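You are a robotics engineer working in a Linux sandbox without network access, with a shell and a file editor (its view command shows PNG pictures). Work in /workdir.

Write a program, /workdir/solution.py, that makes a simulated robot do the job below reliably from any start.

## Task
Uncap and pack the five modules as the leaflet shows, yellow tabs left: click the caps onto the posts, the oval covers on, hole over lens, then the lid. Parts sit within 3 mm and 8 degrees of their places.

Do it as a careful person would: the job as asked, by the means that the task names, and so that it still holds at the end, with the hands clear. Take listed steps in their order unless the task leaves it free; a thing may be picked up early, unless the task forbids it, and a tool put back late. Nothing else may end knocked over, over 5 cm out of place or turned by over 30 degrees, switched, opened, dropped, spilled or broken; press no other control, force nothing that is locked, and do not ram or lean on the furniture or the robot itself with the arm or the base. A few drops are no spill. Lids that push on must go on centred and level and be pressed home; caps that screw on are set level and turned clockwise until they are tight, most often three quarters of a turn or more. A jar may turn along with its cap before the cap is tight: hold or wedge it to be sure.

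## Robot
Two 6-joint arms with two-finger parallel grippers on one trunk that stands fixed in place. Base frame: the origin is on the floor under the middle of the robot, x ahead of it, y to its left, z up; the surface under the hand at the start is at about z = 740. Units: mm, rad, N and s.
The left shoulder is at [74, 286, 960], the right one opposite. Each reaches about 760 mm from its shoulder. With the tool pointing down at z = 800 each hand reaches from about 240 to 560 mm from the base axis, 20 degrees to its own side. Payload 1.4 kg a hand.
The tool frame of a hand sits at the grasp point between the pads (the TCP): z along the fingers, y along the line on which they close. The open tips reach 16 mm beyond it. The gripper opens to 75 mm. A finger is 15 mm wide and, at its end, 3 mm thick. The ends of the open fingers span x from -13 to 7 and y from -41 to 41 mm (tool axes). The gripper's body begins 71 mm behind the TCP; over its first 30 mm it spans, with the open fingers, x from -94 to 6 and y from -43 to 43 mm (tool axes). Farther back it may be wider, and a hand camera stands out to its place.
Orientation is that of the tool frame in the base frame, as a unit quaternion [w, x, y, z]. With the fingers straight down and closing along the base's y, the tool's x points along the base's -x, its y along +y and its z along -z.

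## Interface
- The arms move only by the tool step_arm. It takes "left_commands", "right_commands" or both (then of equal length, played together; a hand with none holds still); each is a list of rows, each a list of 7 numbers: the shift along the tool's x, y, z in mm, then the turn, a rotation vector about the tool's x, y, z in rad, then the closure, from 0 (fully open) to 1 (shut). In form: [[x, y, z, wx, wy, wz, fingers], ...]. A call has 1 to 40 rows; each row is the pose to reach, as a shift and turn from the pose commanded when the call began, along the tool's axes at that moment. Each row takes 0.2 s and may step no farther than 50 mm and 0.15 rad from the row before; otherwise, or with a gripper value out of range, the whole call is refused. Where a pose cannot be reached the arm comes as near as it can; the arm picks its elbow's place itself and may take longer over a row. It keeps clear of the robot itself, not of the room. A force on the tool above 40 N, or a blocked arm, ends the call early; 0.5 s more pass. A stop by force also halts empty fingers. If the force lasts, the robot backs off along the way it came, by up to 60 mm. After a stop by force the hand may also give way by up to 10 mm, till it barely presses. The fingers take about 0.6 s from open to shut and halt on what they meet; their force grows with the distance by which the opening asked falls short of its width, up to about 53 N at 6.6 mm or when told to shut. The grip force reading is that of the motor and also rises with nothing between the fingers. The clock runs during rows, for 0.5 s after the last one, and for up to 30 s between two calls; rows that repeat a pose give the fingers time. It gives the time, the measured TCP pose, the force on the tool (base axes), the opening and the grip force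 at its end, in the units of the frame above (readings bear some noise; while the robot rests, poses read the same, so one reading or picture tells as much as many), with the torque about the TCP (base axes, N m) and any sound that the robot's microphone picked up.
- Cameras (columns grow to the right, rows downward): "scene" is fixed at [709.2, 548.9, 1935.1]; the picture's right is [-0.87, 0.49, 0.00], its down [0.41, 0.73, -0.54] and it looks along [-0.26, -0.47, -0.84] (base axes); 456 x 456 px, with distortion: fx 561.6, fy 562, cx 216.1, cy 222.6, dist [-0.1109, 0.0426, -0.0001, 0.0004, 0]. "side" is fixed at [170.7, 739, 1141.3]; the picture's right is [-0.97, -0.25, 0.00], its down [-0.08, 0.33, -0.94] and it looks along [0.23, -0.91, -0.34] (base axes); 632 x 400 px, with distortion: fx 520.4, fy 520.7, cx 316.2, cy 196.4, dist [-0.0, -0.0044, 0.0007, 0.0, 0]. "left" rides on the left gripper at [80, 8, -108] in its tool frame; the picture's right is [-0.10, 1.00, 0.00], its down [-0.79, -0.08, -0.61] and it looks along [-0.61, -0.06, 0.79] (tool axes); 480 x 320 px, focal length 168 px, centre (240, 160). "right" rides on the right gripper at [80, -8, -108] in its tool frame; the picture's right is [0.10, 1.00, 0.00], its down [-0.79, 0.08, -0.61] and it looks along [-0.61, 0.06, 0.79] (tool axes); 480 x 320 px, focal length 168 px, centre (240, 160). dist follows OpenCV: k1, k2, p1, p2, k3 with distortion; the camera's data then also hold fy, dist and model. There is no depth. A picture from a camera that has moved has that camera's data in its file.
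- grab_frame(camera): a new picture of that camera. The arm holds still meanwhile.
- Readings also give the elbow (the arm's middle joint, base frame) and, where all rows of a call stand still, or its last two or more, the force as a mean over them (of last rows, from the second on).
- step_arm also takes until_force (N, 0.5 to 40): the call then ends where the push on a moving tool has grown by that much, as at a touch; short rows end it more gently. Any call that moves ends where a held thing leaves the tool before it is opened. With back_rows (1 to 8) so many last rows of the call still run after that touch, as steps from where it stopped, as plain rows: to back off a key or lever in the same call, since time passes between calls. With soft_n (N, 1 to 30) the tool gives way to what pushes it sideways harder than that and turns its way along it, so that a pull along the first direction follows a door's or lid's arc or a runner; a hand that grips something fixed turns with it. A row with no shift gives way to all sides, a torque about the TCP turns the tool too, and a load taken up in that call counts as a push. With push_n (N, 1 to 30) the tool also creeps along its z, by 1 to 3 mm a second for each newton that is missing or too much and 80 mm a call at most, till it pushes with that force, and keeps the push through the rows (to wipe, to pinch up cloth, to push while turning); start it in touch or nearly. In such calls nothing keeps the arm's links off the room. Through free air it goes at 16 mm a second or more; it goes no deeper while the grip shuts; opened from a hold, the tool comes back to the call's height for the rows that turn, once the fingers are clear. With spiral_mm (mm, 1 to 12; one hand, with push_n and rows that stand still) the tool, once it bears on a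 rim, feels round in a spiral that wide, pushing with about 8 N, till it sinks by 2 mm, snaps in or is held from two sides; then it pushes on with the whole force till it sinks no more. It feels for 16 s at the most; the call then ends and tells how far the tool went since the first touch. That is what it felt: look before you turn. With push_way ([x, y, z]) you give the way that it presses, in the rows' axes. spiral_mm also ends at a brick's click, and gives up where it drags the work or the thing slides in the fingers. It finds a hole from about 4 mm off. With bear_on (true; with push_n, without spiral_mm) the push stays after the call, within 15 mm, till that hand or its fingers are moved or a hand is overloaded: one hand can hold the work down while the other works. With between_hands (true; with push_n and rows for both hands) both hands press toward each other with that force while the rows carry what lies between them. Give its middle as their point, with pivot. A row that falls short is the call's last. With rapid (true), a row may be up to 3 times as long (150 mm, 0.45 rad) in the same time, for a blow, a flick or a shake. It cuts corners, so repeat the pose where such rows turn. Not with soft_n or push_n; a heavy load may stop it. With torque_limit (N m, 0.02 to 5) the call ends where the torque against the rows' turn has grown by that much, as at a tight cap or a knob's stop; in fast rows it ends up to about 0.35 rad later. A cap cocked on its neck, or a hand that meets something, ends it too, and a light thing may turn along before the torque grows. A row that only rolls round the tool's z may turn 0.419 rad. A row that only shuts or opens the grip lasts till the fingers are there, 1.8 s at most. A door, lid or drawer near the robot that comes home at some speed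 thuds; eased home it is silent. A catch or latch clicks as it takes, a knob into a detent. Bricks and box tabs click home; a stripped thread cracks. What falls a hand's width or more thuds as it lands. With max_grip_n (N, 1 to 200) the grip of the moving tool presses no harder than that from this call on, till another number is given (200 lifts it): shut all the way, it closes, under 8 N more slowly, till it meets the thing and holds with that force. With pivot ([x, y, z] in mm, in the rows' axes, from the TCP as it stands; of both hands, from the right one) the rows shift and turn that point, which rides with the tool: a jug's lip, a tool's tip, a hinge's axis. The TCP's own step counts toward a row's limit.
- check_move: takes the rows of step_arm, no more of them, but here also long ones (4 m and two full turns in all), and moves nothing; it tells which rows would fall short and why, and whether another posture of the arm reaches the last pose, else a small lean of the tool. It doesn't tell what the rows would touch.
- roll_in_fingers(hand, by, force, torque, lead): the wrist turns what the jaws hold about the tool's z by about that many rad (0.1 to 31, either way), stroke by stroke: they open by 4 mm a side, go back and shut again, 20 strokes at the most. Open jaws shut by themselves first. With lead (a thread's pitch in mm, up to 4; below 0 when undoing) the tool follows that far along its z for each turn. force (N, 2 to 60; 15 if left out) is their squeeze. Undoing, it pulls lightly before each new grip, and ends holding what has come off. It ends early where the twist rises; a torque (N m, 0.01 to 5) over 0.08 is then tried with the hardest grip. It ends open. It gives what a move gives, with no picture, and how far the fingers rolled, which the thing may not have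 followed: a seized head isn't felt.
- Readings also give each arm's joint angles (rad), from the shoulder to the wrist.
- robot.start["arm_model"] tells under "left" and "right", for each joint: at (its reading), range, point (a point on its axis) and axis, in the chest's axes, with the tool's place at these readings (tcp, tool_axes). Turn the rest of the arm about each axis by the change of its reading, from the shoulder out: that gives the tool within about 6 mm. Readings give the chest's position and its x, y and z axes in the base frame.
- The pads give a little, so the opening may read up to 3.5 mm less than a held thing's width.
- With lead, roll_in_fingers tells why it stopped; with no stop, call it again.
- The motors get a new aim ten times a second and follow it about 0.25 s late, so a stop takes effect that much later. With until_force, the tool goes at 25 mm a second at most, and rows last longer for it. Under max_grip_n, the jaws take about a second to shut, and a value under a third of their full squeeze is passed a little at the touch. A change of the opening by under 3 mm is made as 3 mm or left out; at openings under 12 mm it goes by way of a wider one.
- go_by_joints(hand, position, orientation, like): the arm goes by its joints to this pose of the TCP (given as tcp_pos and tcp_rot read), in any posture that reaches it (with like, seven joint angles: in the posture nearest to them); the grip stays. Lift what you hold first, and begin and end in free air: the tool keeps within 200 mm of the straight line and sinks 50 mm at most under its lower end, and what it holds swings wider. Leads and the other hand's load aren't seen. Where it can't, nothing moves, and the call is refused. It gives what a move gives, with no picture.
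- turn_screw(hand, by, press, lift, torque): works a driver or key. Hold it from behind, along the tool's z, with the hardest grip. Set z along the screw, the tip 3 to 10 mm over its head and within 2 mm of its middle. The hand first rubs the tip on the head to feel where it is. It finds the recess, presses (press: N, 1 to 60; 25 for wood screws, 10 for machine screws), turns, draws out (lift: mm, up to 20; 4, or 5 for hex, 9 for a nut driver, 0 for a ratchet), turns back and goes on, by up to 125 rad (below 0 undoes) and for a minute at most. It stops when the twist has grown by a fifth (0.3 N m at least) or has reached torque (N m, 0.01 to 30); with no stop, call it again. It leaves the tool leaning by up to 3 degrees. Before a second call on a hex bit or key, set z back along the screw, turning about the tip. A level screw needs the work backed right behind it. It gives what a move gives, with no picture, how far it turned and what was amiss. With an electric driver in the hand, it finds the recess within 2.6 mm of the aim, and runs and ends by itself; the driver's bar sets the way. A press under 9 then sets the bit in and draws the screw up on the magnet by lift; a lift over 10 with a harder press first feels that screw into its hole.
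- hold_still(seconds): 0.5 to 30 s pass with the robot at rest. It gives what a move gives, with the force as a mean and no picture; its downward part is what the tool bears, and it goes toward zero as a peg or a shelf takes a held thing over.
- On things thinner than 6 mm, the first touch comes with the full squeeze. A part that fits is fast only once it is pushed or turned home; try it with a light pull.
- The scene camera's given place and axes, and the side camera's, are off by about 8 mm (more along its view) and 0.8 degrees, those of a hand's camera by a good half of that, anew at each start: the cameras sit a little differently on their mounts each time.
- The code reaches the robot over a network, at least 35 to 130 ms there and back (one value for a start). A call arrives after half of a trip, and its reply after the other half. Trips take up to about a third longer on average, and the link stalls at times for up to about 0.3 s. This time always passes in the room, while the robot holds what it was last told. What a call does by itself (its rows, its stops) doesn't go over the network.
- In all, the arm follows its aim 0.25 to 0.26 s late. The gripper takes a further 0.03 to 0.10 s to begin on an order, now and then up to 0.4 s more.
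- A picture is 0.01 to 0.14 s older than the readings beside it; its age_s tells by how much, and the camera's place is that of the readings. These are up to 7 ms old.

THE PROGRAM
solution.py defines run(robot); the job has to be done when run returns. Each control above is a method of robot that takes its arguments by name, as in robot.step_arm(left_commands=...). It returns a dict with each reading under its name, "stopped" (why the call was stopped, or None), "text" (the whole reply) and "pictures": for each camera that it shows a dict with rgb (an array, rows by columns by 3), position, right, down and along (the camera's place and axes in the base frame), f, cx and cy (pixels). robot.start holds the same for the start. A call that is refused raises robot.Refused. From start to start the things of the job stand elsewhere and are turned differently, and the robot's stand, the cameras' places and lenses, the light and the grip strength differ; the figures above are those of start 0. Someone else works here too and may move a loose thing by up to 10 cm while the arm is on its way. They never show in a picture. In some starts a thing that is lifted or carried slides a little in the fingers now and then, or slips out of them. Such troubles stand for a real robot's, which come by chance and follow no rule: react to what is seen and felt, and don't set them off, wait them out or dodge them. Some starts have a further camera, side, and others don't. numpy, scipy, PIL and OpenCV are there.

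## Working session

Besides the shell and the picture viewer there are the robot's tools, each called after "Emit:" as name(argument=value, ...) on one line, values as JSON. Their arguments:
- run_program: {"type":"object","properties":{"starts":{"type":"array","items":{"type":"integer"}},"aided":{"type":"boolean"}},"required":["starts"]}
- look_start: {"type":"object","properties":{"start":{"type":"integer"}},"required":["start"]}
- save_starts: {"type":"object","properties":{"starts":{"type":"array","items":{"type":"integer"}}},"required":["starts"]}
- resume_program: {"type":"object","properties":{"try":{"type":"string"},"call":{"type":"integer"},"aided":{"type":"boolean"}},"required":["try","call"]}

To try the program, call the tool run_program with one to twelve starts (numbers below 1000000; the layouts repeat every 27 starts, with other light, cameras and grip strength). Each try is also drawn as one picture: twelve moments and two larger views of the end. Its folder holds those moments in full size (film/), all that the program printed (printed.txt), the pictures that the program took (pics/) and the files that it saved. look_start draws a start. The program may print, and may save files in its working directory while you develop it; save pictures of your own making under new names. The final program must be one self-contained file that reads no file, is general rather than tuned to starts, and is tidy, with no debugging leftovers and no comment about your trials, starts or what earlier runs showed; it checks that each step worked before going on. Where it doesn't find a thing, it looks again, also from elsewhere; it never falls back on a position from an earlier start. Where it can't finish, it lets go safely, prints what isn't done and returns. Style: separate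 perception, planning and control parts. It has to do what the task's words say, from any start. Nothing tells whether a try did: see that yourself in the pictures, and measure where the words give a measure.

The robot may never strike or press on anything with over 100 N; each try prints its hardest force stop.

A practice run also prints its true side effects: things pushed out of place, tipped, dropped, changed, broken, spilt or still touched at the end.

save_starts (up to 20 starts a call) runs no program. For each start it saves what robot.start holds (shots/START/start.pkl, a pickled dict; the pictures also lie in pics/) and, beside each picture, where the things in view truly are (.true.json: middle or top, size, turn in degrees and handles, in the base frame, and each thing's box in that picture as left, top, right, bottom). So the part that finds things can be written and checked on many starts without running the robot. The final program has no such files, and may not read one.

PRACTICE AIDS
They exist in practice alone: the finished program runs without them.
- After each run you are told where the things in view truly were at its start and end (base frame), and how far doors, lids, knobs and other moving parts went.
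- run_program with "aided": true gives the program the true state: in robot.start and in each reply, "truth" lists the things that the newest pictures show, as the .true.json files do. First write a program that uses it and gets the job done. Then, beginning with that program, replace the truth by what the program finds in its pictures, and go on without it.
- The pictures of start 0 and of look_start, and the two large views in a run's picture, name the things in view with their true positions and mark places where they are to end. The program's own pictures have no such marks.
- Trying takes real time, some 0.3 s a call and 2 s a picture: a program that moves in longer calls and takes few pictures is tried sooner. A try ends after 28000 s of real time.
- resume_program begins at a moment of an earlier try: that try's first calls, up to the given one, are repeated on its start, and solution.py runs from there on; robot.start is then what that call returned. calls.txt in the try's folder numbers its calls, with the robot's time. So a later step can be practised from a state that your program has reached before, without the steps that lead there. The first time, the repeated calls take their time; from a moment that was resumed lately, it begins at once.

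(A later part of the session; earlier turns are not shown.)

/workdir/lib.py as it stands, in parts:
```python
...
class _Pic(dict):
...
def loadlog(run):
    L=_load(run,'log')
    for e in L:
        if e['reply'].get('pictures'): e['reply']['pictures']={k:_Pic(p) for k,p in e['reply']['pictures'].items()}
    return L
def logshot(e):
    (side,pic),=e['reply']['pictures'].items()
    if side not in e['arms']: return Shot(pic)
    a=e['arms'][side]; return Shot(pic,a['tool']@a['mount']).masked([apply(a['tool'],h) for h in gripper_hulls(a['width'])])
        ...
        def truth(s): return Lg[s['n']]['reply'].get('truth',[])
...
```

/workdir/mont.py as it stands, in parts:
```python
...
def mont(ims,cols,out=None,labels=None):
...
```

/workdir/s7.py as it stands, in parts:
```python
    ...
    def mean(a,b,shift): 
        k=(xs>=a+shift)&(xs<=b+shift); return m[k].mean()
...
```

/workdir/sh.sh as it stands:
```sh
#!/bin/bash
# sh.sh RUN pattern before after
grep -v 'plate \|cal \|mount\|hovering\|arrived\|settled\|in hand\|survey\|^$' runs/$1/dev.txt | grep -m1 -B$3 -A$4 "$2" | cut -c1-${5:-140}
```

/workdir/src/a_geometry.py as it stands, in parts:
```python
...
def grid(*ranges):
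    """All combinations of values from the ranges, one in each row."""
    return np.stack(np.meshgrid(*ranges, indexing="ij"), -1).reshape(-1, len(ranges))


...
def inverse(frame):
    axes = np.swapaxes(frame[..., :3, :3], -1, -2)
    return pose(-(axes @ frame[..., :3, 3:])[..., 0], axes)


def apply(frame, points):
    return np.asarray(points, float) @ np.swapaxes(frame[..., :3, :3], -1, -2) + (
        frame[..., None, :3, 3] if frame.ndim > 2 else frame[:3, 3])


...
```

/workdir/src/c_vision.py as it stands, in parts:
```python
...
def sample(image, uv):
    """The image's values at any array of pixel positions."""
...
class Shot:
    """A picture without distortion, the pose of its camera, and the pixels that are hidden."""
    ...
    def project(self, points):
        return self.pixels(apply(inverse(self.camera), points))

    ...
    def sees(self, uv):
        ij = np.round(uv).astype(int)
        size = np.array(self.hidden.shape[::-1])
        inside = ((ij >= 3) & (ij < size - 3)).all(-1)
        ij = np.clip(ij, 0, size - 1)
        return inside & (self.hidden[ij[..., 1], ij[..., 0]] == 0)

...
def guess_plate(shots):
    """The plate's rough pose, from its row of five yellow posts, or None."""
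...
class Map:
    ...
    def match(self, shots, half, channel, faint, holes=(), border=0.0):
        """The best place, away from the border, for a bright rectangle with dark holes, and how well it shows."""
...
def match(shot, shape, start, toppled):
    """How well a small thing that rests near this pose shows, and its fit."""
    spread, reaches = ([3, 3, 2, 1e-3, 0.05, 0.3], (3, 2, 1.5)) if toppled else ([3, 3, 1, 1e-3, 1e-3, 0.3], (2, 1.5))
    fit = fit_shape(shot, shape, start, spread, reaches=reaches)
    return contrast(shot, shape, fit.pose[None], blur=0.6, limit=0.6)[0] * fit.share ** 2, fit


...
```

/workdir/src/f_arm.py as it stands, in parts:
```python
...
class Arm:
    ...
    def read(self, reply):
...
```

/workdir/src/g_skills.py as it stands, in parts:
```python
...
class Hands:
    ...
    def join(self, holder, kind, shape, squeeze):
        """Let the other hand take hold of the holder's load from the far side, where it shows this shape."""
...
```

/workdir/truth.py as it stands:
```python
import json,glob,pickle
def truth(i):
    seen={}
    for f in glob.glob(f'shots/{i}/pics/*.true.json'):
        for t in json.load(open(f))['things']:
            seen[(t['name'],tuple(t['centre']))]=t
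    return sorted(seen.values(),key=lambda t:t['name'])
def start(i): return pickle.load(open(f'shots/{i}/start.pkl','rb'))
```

```bash
cd /workdir && cat > x2.py <<'EOF'
from lib import *
L=loadlog('055_start575'); E={e['n']:e for e in L}
ims=[];labs=[]
for e in L:
    if e['name']=='grab_frame' and (400<=e['n']<=465):
        sh=logshot(e); im=(255*(sh.rgb/255)**.7).astype(np.uint8)[...,::-1][120:320,120:360]
        ims.append(cv2.resize(im,None,fx=1.6,fy=1.6,interpolation=cv2.INTER_CUBIC)); labs.append('%d %s'%(e['n'],e['args']['camera']))
        T=[t for t in e['reply'].get('truth',[]) if t['name'].startswith('sample')]
        a=e['arms']; 
        print(e['n'],e['args']['camera'],'L',a['left']['tool'][:3,3].round(0),a['left']['width'],'R',a['right']['tool'][:3,3].round(0),a['right']['width'],[(np.array(t['centre'],int).tolist(),t['tilt'],t['yaw']) for t in T if t['centre'][2]>765])
mont(ims,4,'v/a.png',labs)
for e in L:
    if 423<e['n']<465 and e['name']!='grab_frame':
        a=e['arms']; print(e['n'],'L',a['left']['tool'][:3,3].round(0),a['left']['width'],'R',a['right']['tool'][:3,3].round(0),a['right']['width'], e['reply']['left_force'],e['reply']['right_force']) if 428<e['n']<452 else 0
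EOF
python x2.py
```

```text
403 right L [373.  21. 871.] 24.6 R [376. -24. 862.] 45.0 [([376, 10, 867], 77, 5.0)]
413 left L [363.  78. 884.] 24.6 R [ 323. -443.  899.] 23.7 [([326, -444, 881], 157, -128.0)]
416 left L [393. 102. 810.] 24.3 R [ 323. -444.  900.] 23.7 [([327, -444, 882], 156, -128.0)]
418 left L [415. 145. 777.] 24.3 R [ 323. -444.  900.] 23.7 [([327, -445, 882], 156, -128.0)]
423 left L [413. 143. 796.] 33.3 R [ 324. -445.  901.] 23.7 [([327, -445, 883], 156, -128.0)]
433 left L [369.  41. 868.] 48.3 R [377.  -5. 868.] 23.7 [([376, 11, 866], 83, 4.0)]
449 left L [383. 113. 820.] 13.5 R [ 323. -443.  899.] 40.8 [([385, 116, 801], 7, 137.0)]
451 left L [349.  78. 785.] 13.5 R [ 323. -443.  899.] 40.8 [([350, 82, 766], 6, 137.0)]
457 left L [273. -46. 819.] 13.5 R [ 324. -444.  901.] 40.8 [([271, -49, 800], 2, -2.0)]
459 left L [274.   2. 785.] 13.5 R [ 324. -445.  901.] 40.8 [([271, 0, 766], 1, -2.0)]
464 left L [276.  -2. 796.] 22.5 R [ 324. -445.  902.] 40.8 []
429 L [323. 443. 898.] 48.3 R [378.  -5. 869.] 23.7 [2.6, 1.5, 0.0] [1.1, -0.7, 1.3]
430 L [433. 221. 837.] 48.3 R [378.  -5. 869.] 23.7 [3.8, 0.6, -1.3] [1.7, 0.2, 0.6]
431 L [363.  79. 878.] 48.3 R [377.  -6. 868.] 23.7 [2.0, -0.1, -1.5] [1.4, -0.4, 1.9]
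432 L [369.  41. 868.] 48.3 R [377.  -5. 868.] 23.7 [-3.2, 1.9, 2.3] [1.3, -0.5, 1.9]
434 L [372.  22. 864.] 48.3 R [377.  -5. 868.] 23.7 [-2.4, 1.5, 2.9] [0.5, -0.9, 0.9]
435 L [373.  23. 865.] 48.3 R [377.  -5. 868.] 23.7 [0.6, -0.9, -1.9] [0.9, -0.6, 1.0]
436 L [374.  23. 866.] 28.2 R [377.  -5. 868.] 23.7 [-0.5, -0.5, -4.2] [0.8, -0.9, 2.6]
437 L [375.  23. 866.] 48.3 R [377.  -5. 868.] 23.7 [0.0, -0.4, -2.5] [1.0, -0.7, 1.2]
438 L [372.  25. 865.] 48.3 R [376.  -5. 868.] 23.7 [1.8, -2.3, -4.5] [1.3, -1.0, 0.7]
439 L [372.  26. 865.] 27.6 R [375.  -5. 867.] 23.7 [1.8, -3.1, -3.6] [0.9, -0.1, 2.4]
440 L [372.  26. 865.] 48.6 R [375.  -5. 867.] 23.7 [1.7, -2.4, -2.3] [-0.1, 0.6, 1.7]
441 L [372.  27. 866.] 48.6 R [375.  -5. 867.] 23.7 [-0.5, -1.9, -3.6] [0.6, 0.2, 1.0]
442 L [373.  27. 867.] 13.5 R [375.  -5. 866.] 23.7 [0.4, -1.0, 0.1] [0.9, -0.4, 1.9]
443 L [373.  27. 867.] 13.5 R [374.  -6. 866.] 40.8 [-0.6, -0.4, 0.0] [1.1, -0.5, 1.4]
444 L [374.  27. 867.] 13.5 R [381. -49. 854.] 40.8 [-0.6, -0.5, -0.1] [-0.4, 0.0, 2.0]
445 L [374.  27. 867.] 13.5 R [ 449. -295.  833.] 40.8 [-0.8, -0.7, 0.8] [-0.3, -0.3, -3.3]
446 L [374.  27. 868.] 13.5 R [ 323. -442.  898.] 40.8 [-0.5, -0.7, -1.1] [0.8, 0.5, -2.2]
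447 L [397.  44. 825.] 13.5 R [ 323. -443.  899.] 40.8 [0.8, -0.4, 0.0] [0.6, 0.8, -1.7]
448 L [383. 113. 820.] 13.5 R [ 323. -443.  899.] 40.8 [-3.8, 1.3, 0.4] [1.5, -0.1, -0.9]
450 L [350.  78. 785.] 13.5 R [ 323. -443.  899.] 40.8 [-0.8, 0.3, 1.3] [0.5, -0.2, -1.7]
```

View /workdir/v/a.png

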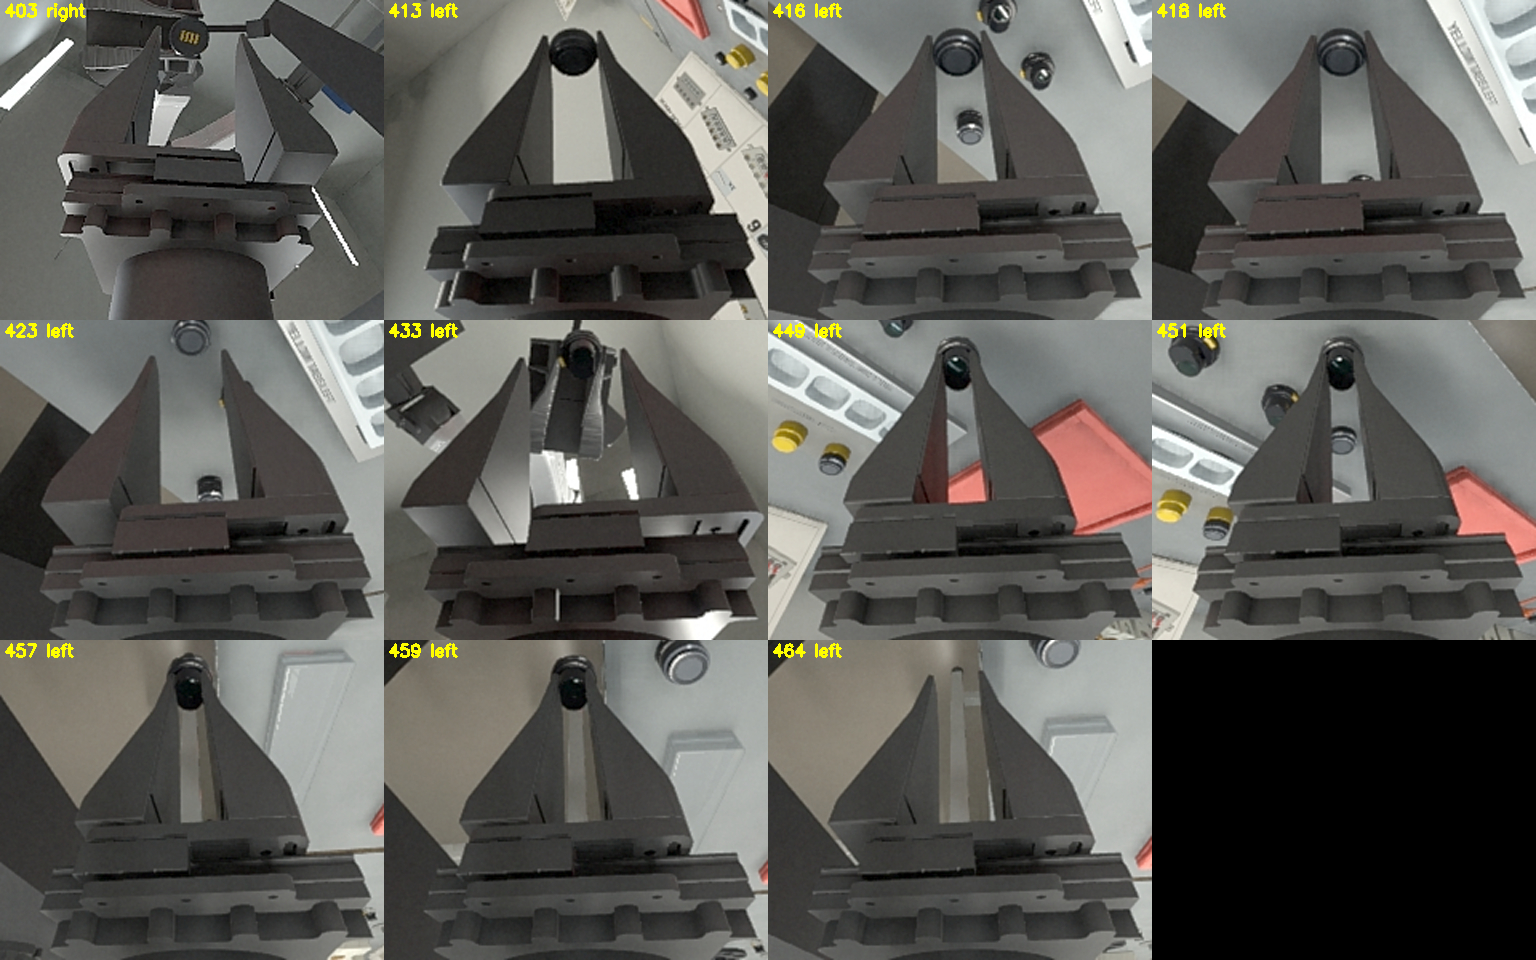

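```bash
cd /workdir && cat > x3.py <<'EOF'
from lib import *
L=loadlog('055_start575')
for e in L:
    if 380<=e['n']<=412:
        a=e['arms']; T=[t for t in e['reply'].get('truth',[]) if t['name'].startswith('sample') and np.linalg.norm(t['centre']-a['left']['tool'][:3,3])<40]
        s=''
        if T: s=[apply(inverse(a[k]['tool']),T[0]['centre']).round(1) for k in('left','right')]
        print(e['n'],e['name'][:4],'L',a['left']['tool'][:3,3].round(1),a['left']['width'],'R',a['right']['tool'][:3,3].round(0),a['right']['width'],s)
EOF
python x3.py
cat > x4.py <<'EOF'
from lib import *
ims=[];labs=[]
for i in [8,0,24,26,12,7]:
    st=start(i); T=truth(i)
    sh=Shot(st['pictures']['scene']); pl=guess_plate([Shot(p) for p in st['pictures'].values()])
    P=apply(pl,grid(np.arange(-450,450,3.),np.arange(-800,800,3.),[0])).reshape(300,-1,3)
    im=sample(sh.rgb,sh.project(P))*sh.sees(sh.project(P))[...,None]
    im=im.clip(0,255).astype(np.uint8)[::-1,::-1,::-1].copy()
    for x in (-300,0,300): cv2.line(im,(0,int(150-x/3)),(10,int(150-x/3)),(0,255,0))
    ims.append(im); labs.append('%d %s'%(i,pl[:2,3].round()))
mont(ims,3,'v/a.png',labs)
EOF
python x4.py
```

```text
380 step L [481.7 354.9 790.9] 36.9 R [ 326. -445.  900.] 41.1 [array([-1.6,  1.8, 32.9]), array([244.5, 780.3, 139.8])]
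381 grab L [481.7 354.9 790.9] 36.9 R [ 326. -445.  900.] 41.1 [array([-1.6,  1.8, 32.9]), array([244.5, 780.3, 139.8])]
382 step L [481.7 356.8 795.4] 36.9 R [ 326. -445.  900.] 41.1 [array([-1.2, -0. , 37.4]), array([244.7, 780.5, 139.8])]
383 step L [481.2 357.7 796.5] 4.5 R [ 326. -445.  900.] 41.1 [array([-1.6, -1. , 38.5]), array([244.9, 780.5, 139.7])]
384 step L [480.2 355.9 786.1] 4.5 R [ 326. -445.  901.] 41.1 [array([-3.1,  0.6, 28. ]), array([244.9, 780.5, 139.7])]
385 step L [479.5 355.7 788.8] 4.5 R [ 326. -445.  901.] 41.1 [array([-3.9,  0.6, 30.8]), array([245.1, 780.5, 139.7])]
386 step L [481.1 356.  792.3] 36.6 R [ 326. -445.  901.] 41.1 [array([-2. ,  0.7, 34.3]), array([245.1, 780.5, 139.7])]
387 step L [481.1 356.  775.6] 36.6 R [ 326. -445.  901.] 41.1 [array([-2.1,  0.7, 17.6]), array([245.4, 780.5, 139.7])]
388 step L [479.3 355.6 773.3] 24.6 R [ 326. -445.  901.] 41.1 [array([-4. ,  0.7, 15.3]), array([245.5, 780.5, 139.7])]
389 step L [477.6 355.4 794.3] 24.6 R [ 326. -445.  901.] 41.1 [array([-4.7,  0.8, 16.3]), array([246.2, 780. , 119.7])]
390 grab L [477.6 355.4 794.3] 24.6 R [ 326. -445.  901.] 41.1 [array([-4.7,  0.9, 16.3]), array([246.2, 780. , 119.7])]
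391 step L [498.6 124.2 819.6] 24.6 R [ 326. -446.  901.] 41.1 [array([-1.6,  0.7, 14.6]), array([110.1, 579.9,  88.8])]
392 step L [372.8  20.9 869.9] 24.6 R [ 326. -446.  901.] 41.1 [array([-1. ,  0.6, 12.6]), array([173.1, 423.8,  31.2])]
393 grab L [372.8  21.  869.9] 24.6 R [ 326. -446.  901.] 41.1 [array([-1. ,  0.6, 12.6]), array([173.1, 423.8,  31.2])]
394 step L [372.9  20.9 870. ] 24.6 R [ 456. -211.  825.] 45.0 [array([-0.9,  0.6, 12.7]), array([-94.6, 205.6,  74.6])]
395 step L [372.8  20.9 870. ] 24.6 R [384. -53. 859.] 45.0 [array([-0.2,  0.3, 12.5]), array([-26.1,   1.9,  57.8])]
396 grab L [372.8  20.9 870. ] 24.6 R [384. -53. 859.] 45.0 [array([-0.2,  0.3, 12.5]), array([-26.1,   1.9,  57.8])]
397 step L [372.8  20.8 870.1] 24.6 R [381. -28. 863.] 45.0 [array([-0.1,  0.3, 12.4]), array([-15.2,   2. ,  34.4])]
398 grab L [372.8  20.8 870.1] 24.6 R [381. -28. 863.] 45.0 [array([-0.1,  0.3, 12.4]), array([-15.2,   2. ,  34.4])]
399 step L [372.7  20.8 870.1] 24.6 R [382. -28. 863.] 12.0 [array([-0.2,  0.4, 12.4]), array([-15.7,   2.6,  33.9])]
400 step L [372.7  21.2 870.5] 24.6 R [380. -15. 864.] 12.0 [array([-1.8,  1.8, 12.3]), array([-10.3,   0.5,  23.1])]
401 step L [372.6  21.2 870.5] 24.6 R [379. -23. 862.] 12.0 [array([-0.9,  1.4, 12.1]), array([-13. ,  -0.9,  31. ])]
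402 step L [372.6  21.2 870.5] 24.6 R [376. -24. 862.] 45.0 [array([-0.9,  1.4, 12.1]), array([-12.8,  -4. ,  31.8])]
403 grab L [372.6  21.2 870.5] 24.6 R [376. -24. 862.] 45.0 [array([-0.9,  1.4, 12.1]), array([-12.8,  -4. ,  31.8])]
404 step L [372.6  21.2 870.6] 24.6 R [378.  -6. 869.] 45.0 [array([-0.9,  1.5, 12.2]), array([-3.4,  2.3, 15.4])]
405 step L [373.1  21.  871.1] 24.6 R [378.  -5. 869.] 23.7 [array([-1.6,  1.4, 12. ]), array([-3.5,  0.8, 15.1])]
406 step L [374.4  23.3 871.2] 24.6 R [378.  -5. 869.] 23.7 [array([-0.3,  0.5, 12.9]), array([-3.7,  0.9, 15.9])]
407 step L [373.5  25.7 872.2] 24.6 R [377.  -4. 869.] 23.7 [array([-0.2,  0.4, 13.3]), array([-4.1,  0.9, 16. ])]
408 step L [371.7  29.  872.5] 24.6 R [377.  -2. 870.] 23.7 [array([ 0.9,  0.2, 13.5]), array([-5. ,  3.4, 17.5])]
409 step L [371.   33.5 875.2] 24.6 R [376.   2. 873.] 23.7 [array([ 0.1,  0.3, 14. ]), array([-5. ,  2.5, 17.7])]
410 step L [365.   78.3 884.1] 24.6 R [384.   5. 883.] 23.7 
411 step L [363.6  78.4 884.1] 24.6 R [ 462. -297.  839.] 23.7 
412 step L [363.3  78.5 884.2] 24.6 R [ 323. -443.  899.] 23.7 
```

View /workdir/v/a.png

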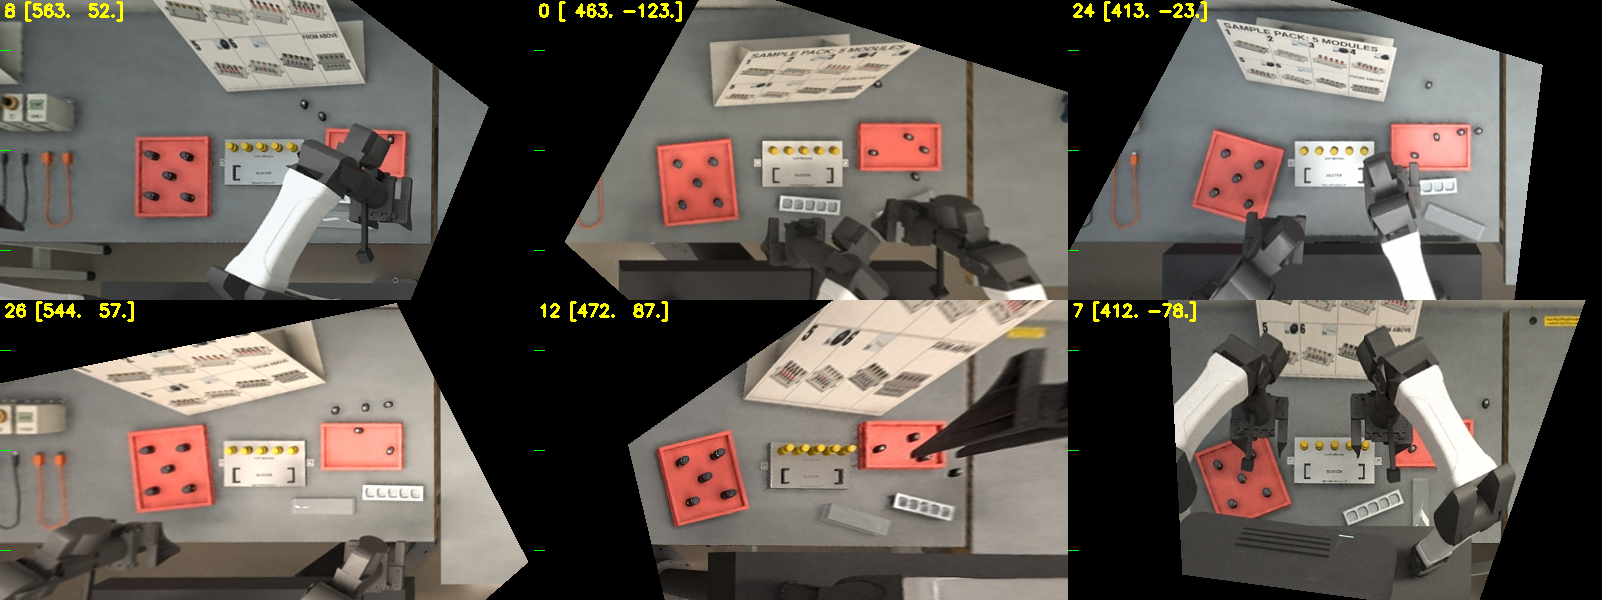

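```bash
cd /workdir && grep -A1 "^    38[89] \|^    39[03] " runs/055_start575/dev.txt | head; grep -B1 "^    39[03] " runs/055_start575/dev.txt; cat > x5.py <<'EOF'
import glob,re,numpy as np
for r in sorted(glob.glob('runs/05[245]_*')):
    t=open(r+'/dev.txt').read().split('\n'); st=[]; hb=[]
    for i,l in enumerate(t):
        m=re.match(r'\s+stands \[(.*)\]',l)
        if m:
            z=float(m.group(1).split()[2]); nxt=next((x for x in t[i+1:i+8] if 'recognise' in x),'?')
            st.append('%s%.0f'%(nxt.split('recognise ')[-1][:3] if nxt!='?' else '?',z))
        m=re.match(r'\s+closed (\S+) expected (\S+)',l)
        if m and float(m.group(1))>float(m.group(2))+3: hb.append(m.group(1))
    print(r[5:],' '.join(st),'|',hb)
EOF
python x5.py
```

```text
    390 held capped module [480.  355.7 771.3] yaw 10 err [-2.1 -1.3  3.3] yaw 0.0 
  meeting [380.   0. 870.] [-0.17  0.96  0.22]
--
    393 held capped module [379.1  -1.1 865.8] yaw -20 err [ 1.5 -0.5  1.1] yaw -0.0 
    taker sees [-0.78  2.64  0.75  0.04  0.01 10.28] [0.28 0.14 2.86]
    in hand 1 [-0.17 -0.09 -1.83] [ 0.15 -0.47 -0.  ] askew 0.0
    390 held capped module [480.  355.7 771.3] yaw 10 err [-2.1 -1.3  3.3] yaw 0.0 
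--
    in hand 1 [ 0.01  0.07 -0.  ] [ 0.    0.37 -0.  ] askew 0.0
    393 held capped module [379.1  -1.1 865.8] yaw -20 err [ 1.5 -0.5  1.1] yaw -0.0 
052_start555 mod3 mod5 mod4 mod5 cap2 mod4 cov2 | ['18.3', '21.0', '28.2', '22.2', '22.2', '22.2', '30.3', '22.5', '24.0']
052_start557 mod3 mod3 cap-4 cap0 mod4 cov5 | ['24.1', '24.1']
052_start558 mod1 mod3 cap3 mod6 mod4 cap2 mod5 cov3 cov4 cov3 | ['27.8', '26.0', '18.4', '29.4']
052_start559 mod-0 mod2 cap3 mod2 cap3 mod6 cap3 mod1 cov2 cov3 | ['27.7']
052_start560 bli-1 mod4 mod3 mod3 cap4 mod3 cov2 cov4 cov3 cov3 | ['22.1']
052_start561 mod4 cap4 mod3 cap4 mod2 cap4 mod3 cap4 mod3 cov2 cov2 cov2 | ['20.1', '22.6']
052_start562 ?7 ?8 ?9 ?9 ?8 mod8 mod9 mod6 mod7 cap1 mod4 cap7 cap6 cap1 mod4 cap1 mod2 mod-1 cov3 | ['24.2', '23.2', '29.4', '28.5', '29.4', '24.2', '24.2']
052_start563 mod1 cap-3 mod3 mod4 mod5 cov2 cov1 | ['24.2']
054_start1083 mod2 mod4 mod1 mod6 mod2 mod2 mod2 mod2 mod2 mod2 mod2 mod2 mod2 mod2 mod2 mod2 mod2 mod2 mod1 mod2 mod1 mod2 mod2 mod2 mod2 mod2 mod2 mod1 mod2 mod2 mod2 mod2 mod2 mod2 mod2 mod2 mod2 mod2 mod2 mod2 mod2 mod2 mod2 mod2 mod2 mod2 mod2 mod2 mod2 mod2 mod2 cov3 cov3 cov2 | ['22.7', '29.9', '22.0', '24.1', '24.1']
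054_start1085 mod4 mod4 cov1 | ['24.0']
054_start1089 mod3 mod6 mod4 cov2 | ['21.2']
054_start1097 mod4 mod2 cov4 cov3 cov0 ove2 cov3 | ['17.7']
055_start564 mod1 mod-0 mod2 mod1 mod5 cov1 cov2 cov2 cov2 lid-0 | ['23.0', '31.0', '29.6']
055_start565 mod4 cap2 mod5 cap3 mod2 cap3 mod6 cap3 mod3 cov3 | ['21.8', '19.8', '21.6', '22.9']
055_start566 bli-1 mod2 mod3 mod5 cap3 mod4 cap3 mod7 mod2 cov2 cov5 | ['21.8', '18.4']
055_start567 mod2 cap3 cap2 mod4 cap3 mod3 cap2 mod2 mod2 cov3 cov3 | ['27.1', '21.1', '24.1', '22.4']
055_start568 mod3 cap3 mod4 cap3 mod5 cap3 mod3 cap3 mod4 cov2 cov6 cov3 cov3 | []
055_start569 cov1 mod2 mod3 mod4 mod2 cap-4 mod1 mod2 cov2 cov3 cov3 | ['27.2']
055_start575 mod3 mod5 cap3 cap5 cap8 cap-3 cap3 ?10 ?11 ?10 cap-5 cap2 mod2 mod1 cov2 cov2 cov3 cov1 cov2 cov3 | ['24.3', '28.2', '27.6', '28.5', '27.9', '27.6', '31.2']
055_start579 mod3 mod3 mod4 mod1 mod2 cov1 | []
```

```bash
cd /workdir && ./sh.sh 055_start565 TROUBLE 14 22 150; grep "cpu" runs/055_start575/dev.txt | awk '{if($4-p>60)print $0, $4-p; p=$4}'; grep "found" runs/055_start575/dev.txt | cut -c1-200 | head -8
```

```text
    1058 held cover [396.4 -53.9 760.3] yaw -91 err [ 3.3 -0.9 -1.6] yaw 0.5 front 2.67
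    DOWN cover [ 0.   1.4 -2.7  0.5 -0.  -0.3] -2.6 1
    1064 held cover [395.4 -53.8 764.2] yaw -91 err [ 2.3 -0.8 -0.6] yaw 0.2 front 2.67
    centred [-0.1  0.4  1.2  0.8  0.4 -0.6]
checkpoint 1066 cpu 150
checkpoint 1066 cpu 150
  plan cover right cost 4.0 final False lean 45 askew 45 open 34.8 [ 315. -120.  740.]
    1069 recognise cover [ 712.9 -390.2  738.4] yaw -169 err [-2.1 -1.2 -1.5] yaw 0.2 front 0.68
  plan cover right cost 4.0 final False lean 45 askew 45 open 34.8 [ 315. -120.  740.]
    1071 recognise cover [ 713.5 -390.6  738.4] yaw -169 err [-1.5 -1.6 -1.5] yaw 0.4 front 1.25
    1073 sight cover [ 714.9 -389.8  737.8] yaw -168 err [-0.1 -0.8 -2. ] yaw 0.7 front 1.45
    1075 sight cover [ 715.3 -390.2  737.5] yaw -168 err [ 0.3 -1.2 -2.3] yaw 1.0 front 1.66
   # 1082 step_arm stopped in row 2 (right hand): the held thing left the tool; the commanded pose is now the measured one ['stopped in row 2 (right h
    closed 0.0 expected 22.7
TROUBLE the fingers did not close on the cover
checkpoint 1085 cpu 153
  plan cover right cost 4.0 final False lean 45 askew 45 open 34.8 [ 315. -120.  740.]
TROUBLE the cover is not where it was
checkpoint 1092 cpu 155
   found [] of 7
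   found [] of 49
   found [] of 38
checkpoint 1171 cpu 205
TROUBLE no cover is in sight
checkpoint 1171 cpu 205
   found [] of 9
   found [] of 39
   found [] of 41
checkpoint 1249 cpu 254
TROUBLE no cover is in sight
checkpoint 1249 cpu 254
   found [] of 6
   found [] of 31
   found [] of 44
checkpoint 1327 cpu 296
TROUBLE no cover is in sight
checkpoint 1327 cpu 296
checkpoint 909 cpu 617 503
checkpoint 1021 cpu 1063 444
checkpoint 1116 cpu 1553 443
checkpoint 1269 cpu 1989 421
checkpoint 1405 cpu 2512 516
checkpoint 1493 cpu 3024 512
checkpoint 1580 cpu 3529 505
checkpoint 1668 cpu 3934 405
checkpoint 2244 cpu 4486 523
   found [('cover', 0.6), ('cover', 0.6), ('cover', 0.5), ('cover', 0.45), ('cover', 0.24), ('capped module', 0.37), ('capped module', 0.37), ('capped module', 0.37), ('capped module', 0.37), ('capped
   found [('module', 0.13)] of 23
   found [('lying module', 0.14)] of 69
   found [] of 62
   found [('lying module', 0.12)] of 23
   found [] of 56
   found [] of 69
   found [('module', 0.13), ('lying module', 0.12)] of 22
```

```bash
cd /workdir && cat > x6.py <<'EOF'
import glob,re,numpy as np,collections
res=collections.defaultdict(list)
for r in sorted(glob.glob('runs/04[459]_*')+glob.glob('runs/05[245]_*')):
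    plan=None
    for l in open(r+'/dev.txt'):
        m=re.match(r'  plan (cover|module) \S+ cost \S+ final \S+ lean (\S+) askew (\S+)',l)
        if m: plan=m.groups()
        elif l.startswith('  plan'): plan=None
        m=re.match(r'\s+closed (\S+) expected (\S+)',l)
        if m and plan:
            a=abs(int(plan[2]))
            if a>5: res[plan[0],int(plan[1]),a].append(m.group(1))
            plan=None
for k in sorted(res): print(k,res[k][:14])
EOF
python x6.py
cat > x7.py <<'EOF'
from lib import *
import collections
out=collections.defaultdict(list)
for r in ['055_start564','055_start566','055_start567','055_start568','055_start579','055_start575']:
    L=loadlog(r); o=[]
    for a,e in zip(L[:-1],L[1:]):
        if 'max_grip_n' in e['args']:
            s='left' if 'left_commands' in e['args'] else 'right'; d=(e['arms'][s]['tool']-a['arms'][s]['tool'])[:3,3]
            if e['arms'][s]['tool'][2,3]<800: out[e['args']['max_grip_n']].append(d)
for k,v in out.items(): v=np.array(v); print(k,len(v),v.mean(0),v.std(0),np.percentile(v[:,2],[5,25,50,75,95]))
EOF
python x7.py
```

```text
('cover', 0, 15) ['18.0']
('cover', 8, 15) ['17.8']
('cover', 8, 90) ['23.1']
('cover', 15, 15) ['18.0']
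('cover', 15, 30) ['19.6', '19.5', '19.4']
('cover', 22, 15) ['16.8']
('cover', 30, 15) ['18.2', '16.8', '18.1', '16.8', '16.4', '16.9']
('cover', 30, 45) ['16.8']
('cover', 38, 15) ['17.8', '16.8', '17.9', '16.8']
('cover', 38, 30) ['18.1']
('cover', 38, 45) ['19.9', '15.9']
('cover', 38, 90) ['23.2', '23.0']
('cover', 45, 15) ['18.0', '16.7']
('cover', 45, 45) ['0.0']
('cover', 45, 90) ['22.9', '23.2', '23.1', '23.2']
('cover', 52, 15) ['14.9', '16.5']
15 10 [-0.18  0.1  -0.51] [0.62 1.39 0.67] [-1.5  -0.91 -0.49 -0.01  0.36]
35 44 [-0.01  0.03 -0.26] [0.75 0.49 0.81] [-1.58 -0.46 -0.11  0.15  0.9 ]
20 38 [0.23 0.17 0.08] [0.6  0.67 1.06] [-1.39 -0.29  0.04  0.33  2.17]
45 46 [ 0.09  0.03 -0.09] [0.91 0.45 1.04] [-1.35 -0.6  -0.04  0.19  1.99]
30 1 [1.19 0.11 0.39] [0. 0. 0.] [0.39 0.39 0.39 0.39 0.39]
```

```bash
cd /workdir && grep "survey lying\|survey module" runs/055_start575/dev.txt | awk '{print $3,$4,$5,$6,$7,$8}' | sort | uniq | head -20; ./sh.sh 055_start569 TROUBLE 12 12 150; echo ......; ./sh.sh 055_start569 "not in its seat" 18 14 150; python - <<'EOF'
from lib import *
R=[]
for i in range(27):
    st=start(i); pl=guess_plate([Shot(p) for p in st['pictures'].values()])
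    T=truth(i); T=list(T.values()) if isinstance(T,dict) else T
    R+= [np.array(t['centre'])[:2]-pl[:2,3] for t in T]
R=np.array(R); print(R.min(0),R.max(0))
EOF
```

```text
lying module [ 653.8 -101.6 739.5]
lying module [476.9 -4.2 751.2] yaw
lying module [480.9 160.1 751.2] yaw
lying module [659. -75.6 743. ]
lying module [675.2 -34.1 742.8] yaw
module [445.9 195. 741. ] yaw
module [446.1 195. 741.2] yaw -160
module [447.1 194.3 740.1] yaw -163
module [479.9 2.6 751.2] yaw 164
module [481. 2.1 750.9] yaw 168
module [492.4 296.8 750.2] yaw 171
module [492.7 299.9 750.1] yaw 175
module [493.3 301.4 750.1] yaw 178
    477 recognise capped module [539.2 268.8 747.1] yaw -1 err [ 0.2 -0.1 -0.9] yaw -0.0 
    479 sight capped module [538.9 268.8 747.8] yaw -1 err [-0.1 -0.2 -0.2] yaw 0.0 
    481 sight capped module [539.1 268.5 748.2] yaw -1 err [ 0.2 -0.5  0.2] yaw 0.0 
    top -1.8 [ 0.98 -0.19 -1.84] [ 0.8 -0.2  3.9]
    closed 24.8 expected 24.8
    493 held capped module [537.3 268.3 770.7] yaw -1 err [0.5 0.3 0.7] yaw -0.0 
  meeting [340.   0. 870.] [-0.17  0.96  0.22]
    496 held capped module [339.6   1.9 864.9] yaw -79 err [1.8 0.5 2.1] yaw 0.0 
    taker sees [-0.01 -1.13  0.66  0.15  0.01 32.66] [0.18 0.2  2.8 ]
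    taker sees [-0.99 -1.62  0.76  0.17  0.02 31.97] [0.19 0.2  2.56]
   # 503 step_arm None ['heard: pop']
    touch: gap 0.5 holder moved [-0.07  0.08 -0.15] [-1.1 -7.4  1.3] [ 1.8  3.1 -1.9]
TROUBLE the right hand does not see the capped module in the other
checkpoint 507 cpu 77
    stands [ 0.11  1.08 -3.73]
    519 recognise cap [314.2 161.  742.7] yaw -3 err [1.2 0.  2.1] yaw 0.0 
  plan cap right cost 0.4 final True lean 15 askew 0 open 36.8 [ 469.8  -110.11  761.7 ]
    523 recognise cap [313.9 159.1 741.6] yaw -3 err [ 1.  -1.8  1. ] yaw -0.0 
    525 sight cap [314.6 159.4 740.7] yaw -3 err [ 1.6 -1.6  0.1] yaw -0.0 
    527 sight cap [313.7 159.5 740.4] yaw -3 err [ 0.7 -1.5 -0.2] yaw 0.0 
    closed 23.5 expected 24.8
    540 held cap [311.2 161.6 763.6] yaw -3 err [ 1.1 -1.2  1. ] yaw -0.0 
  deliver cap 0 cost 0.7 True
    542 held cap [ 472.3 -113.8  789.5] yaw -1 err [-0.7  0.1  1.9] yaw -0.0 
    544 held cap [ 469.7 -109.5  775.4] yaw -0 err [-0.3 -0.5  1.8] yaw -0.0 
......
    1098 held cover [384.2 -83.  777.2] yaw -148 err [0.4 0.3 1.3] yaw -0.2 front 2.87
    1106 held cover [383.1 -82.9 778. ] yaw -148 err [0.3 0.4 1.1] yaw -0.2 front 2.87
    1113 held cover [381.4 -83.  778.9] yaw -148 err [0.6 0.3 1. ] yaw 0.1 front 2.87
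    1123 held cover [385.  -82.5 776.4] yaw -148 err [0.2 0.7 1.5] yaw -0.4 front 2.87
    DIP cover [0.  1.6] calls 56 [-7.1  2.2  5.2 -8.4  1.9 -0.1] 7.1 true [-2  0 14] yaw -148 -98 tilt 10 44 mod [387 -84 766]
    1125 held cover [384.7 -83.1 778.5] yaw -148 err [-0.   1.2  1.6] yaw -0.4 front 2.87
    1131 held cover [382.5 -83.4 778.7] yaw -148 err [ 0.8 -0.1  1.8] yaw -0.3 front 2.87
    1138 held cover [382.2 -83.1 778.6] yaw -148 err [0.4 0.2 1.7] yaw -0.2 front 2.87
    1145 held cover [383.6 -82.6 777.1] yaw -148 err [-0.2  0.6  1.2] yaw -0.2 front 2.87
    1154 held cover [383.4 -82.6 777.8] yaw -148 err [0.7 0.7 0.9] yaw -1.0 front 2.87
    1161 held cover [383.  -83.1 778.1] yaw -148 err [0.2 0.1 1.2] yaw -0.8 front 2.87
    1169 held cover [381.5 -83.5 779.1] yaw -148 err [0.7 0.7 1.2] yaw 0.1 front 2.87
    1178 held cover [385.  -82.6 775.8] yaw -148 err [0.2 0.7 0.9] yaw -0.4 front 2.87
    DIP cover [1.6 1.6] calls 54 [-7.5  1.7  4.6 -8.7  1.9 -0.2] 6.5 true [-3  0 14] yaw -148 -96 tilt 10 42 mod [388 -84 766]
    1181 inspect False 751.0 module [377.6 -84.1 751. ] yaw -148 err [-12.4  -0.1  -6. ] yaw -51.2 front 1.00
    1183 inspect False 751.0 module [377.6 -84.1 751. ] yaw -148 err [-11.4   0.9  -6. ] yaw -50.2 front 1.00
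    1187 inspect False 751.0 module [377.6 -84.1 751. ] yaw -148 err [-11.4   0.9  -6. ] yaw -50.2 front 1.00
    1191 inspect False 751.0 module [377.6 -84.1 751. ] yaw -148 err [-11.4   0.9  -6. ] yaw -50.2 front 1.00
TROUBLE the module is not in its seat
checkpoint 1191 cpu 302
    stands [-0.17 -3.68  2.33]
    1202 recognise cover [315.7 -44.4 742.4] yaw 39 err [-0.3  0.6  2.5] yaw -0.7 front 4.16
   found [] of 12
   found [('lying module', 0.26)] of 39
checkpoint 1246 cpu 469
  plan lying module right cost 6.5 final False lean 15 askew -0 open 28.9 None
    1249 recognise lying module [384.9 -85.3 751.5] yaw -2 err [ 1.4 -0.5 -3.4] yaw 96.1 
  plan lying module right cost 5.0 final False lean 45 askew 0 open 37.8 None
    1252 recognise lying module [388.4 -83.5 752.8] yaw 46 err [ 3.4  4.9 -1.9] yaw 144.3 
  plan lying module left cost 4.4 final False lean 38 askew 0 open 32.9 None
    1258 recognise lying module [387.3 -83.4 754.3] yaw 40 err [ 2.7  4.7 -0.5] yaw 138.3 
    closed 26.9 expected 25.2
checkpoint 1274 cpu 475
[-209.64 -471.87] [247.74 402.8 ]
```

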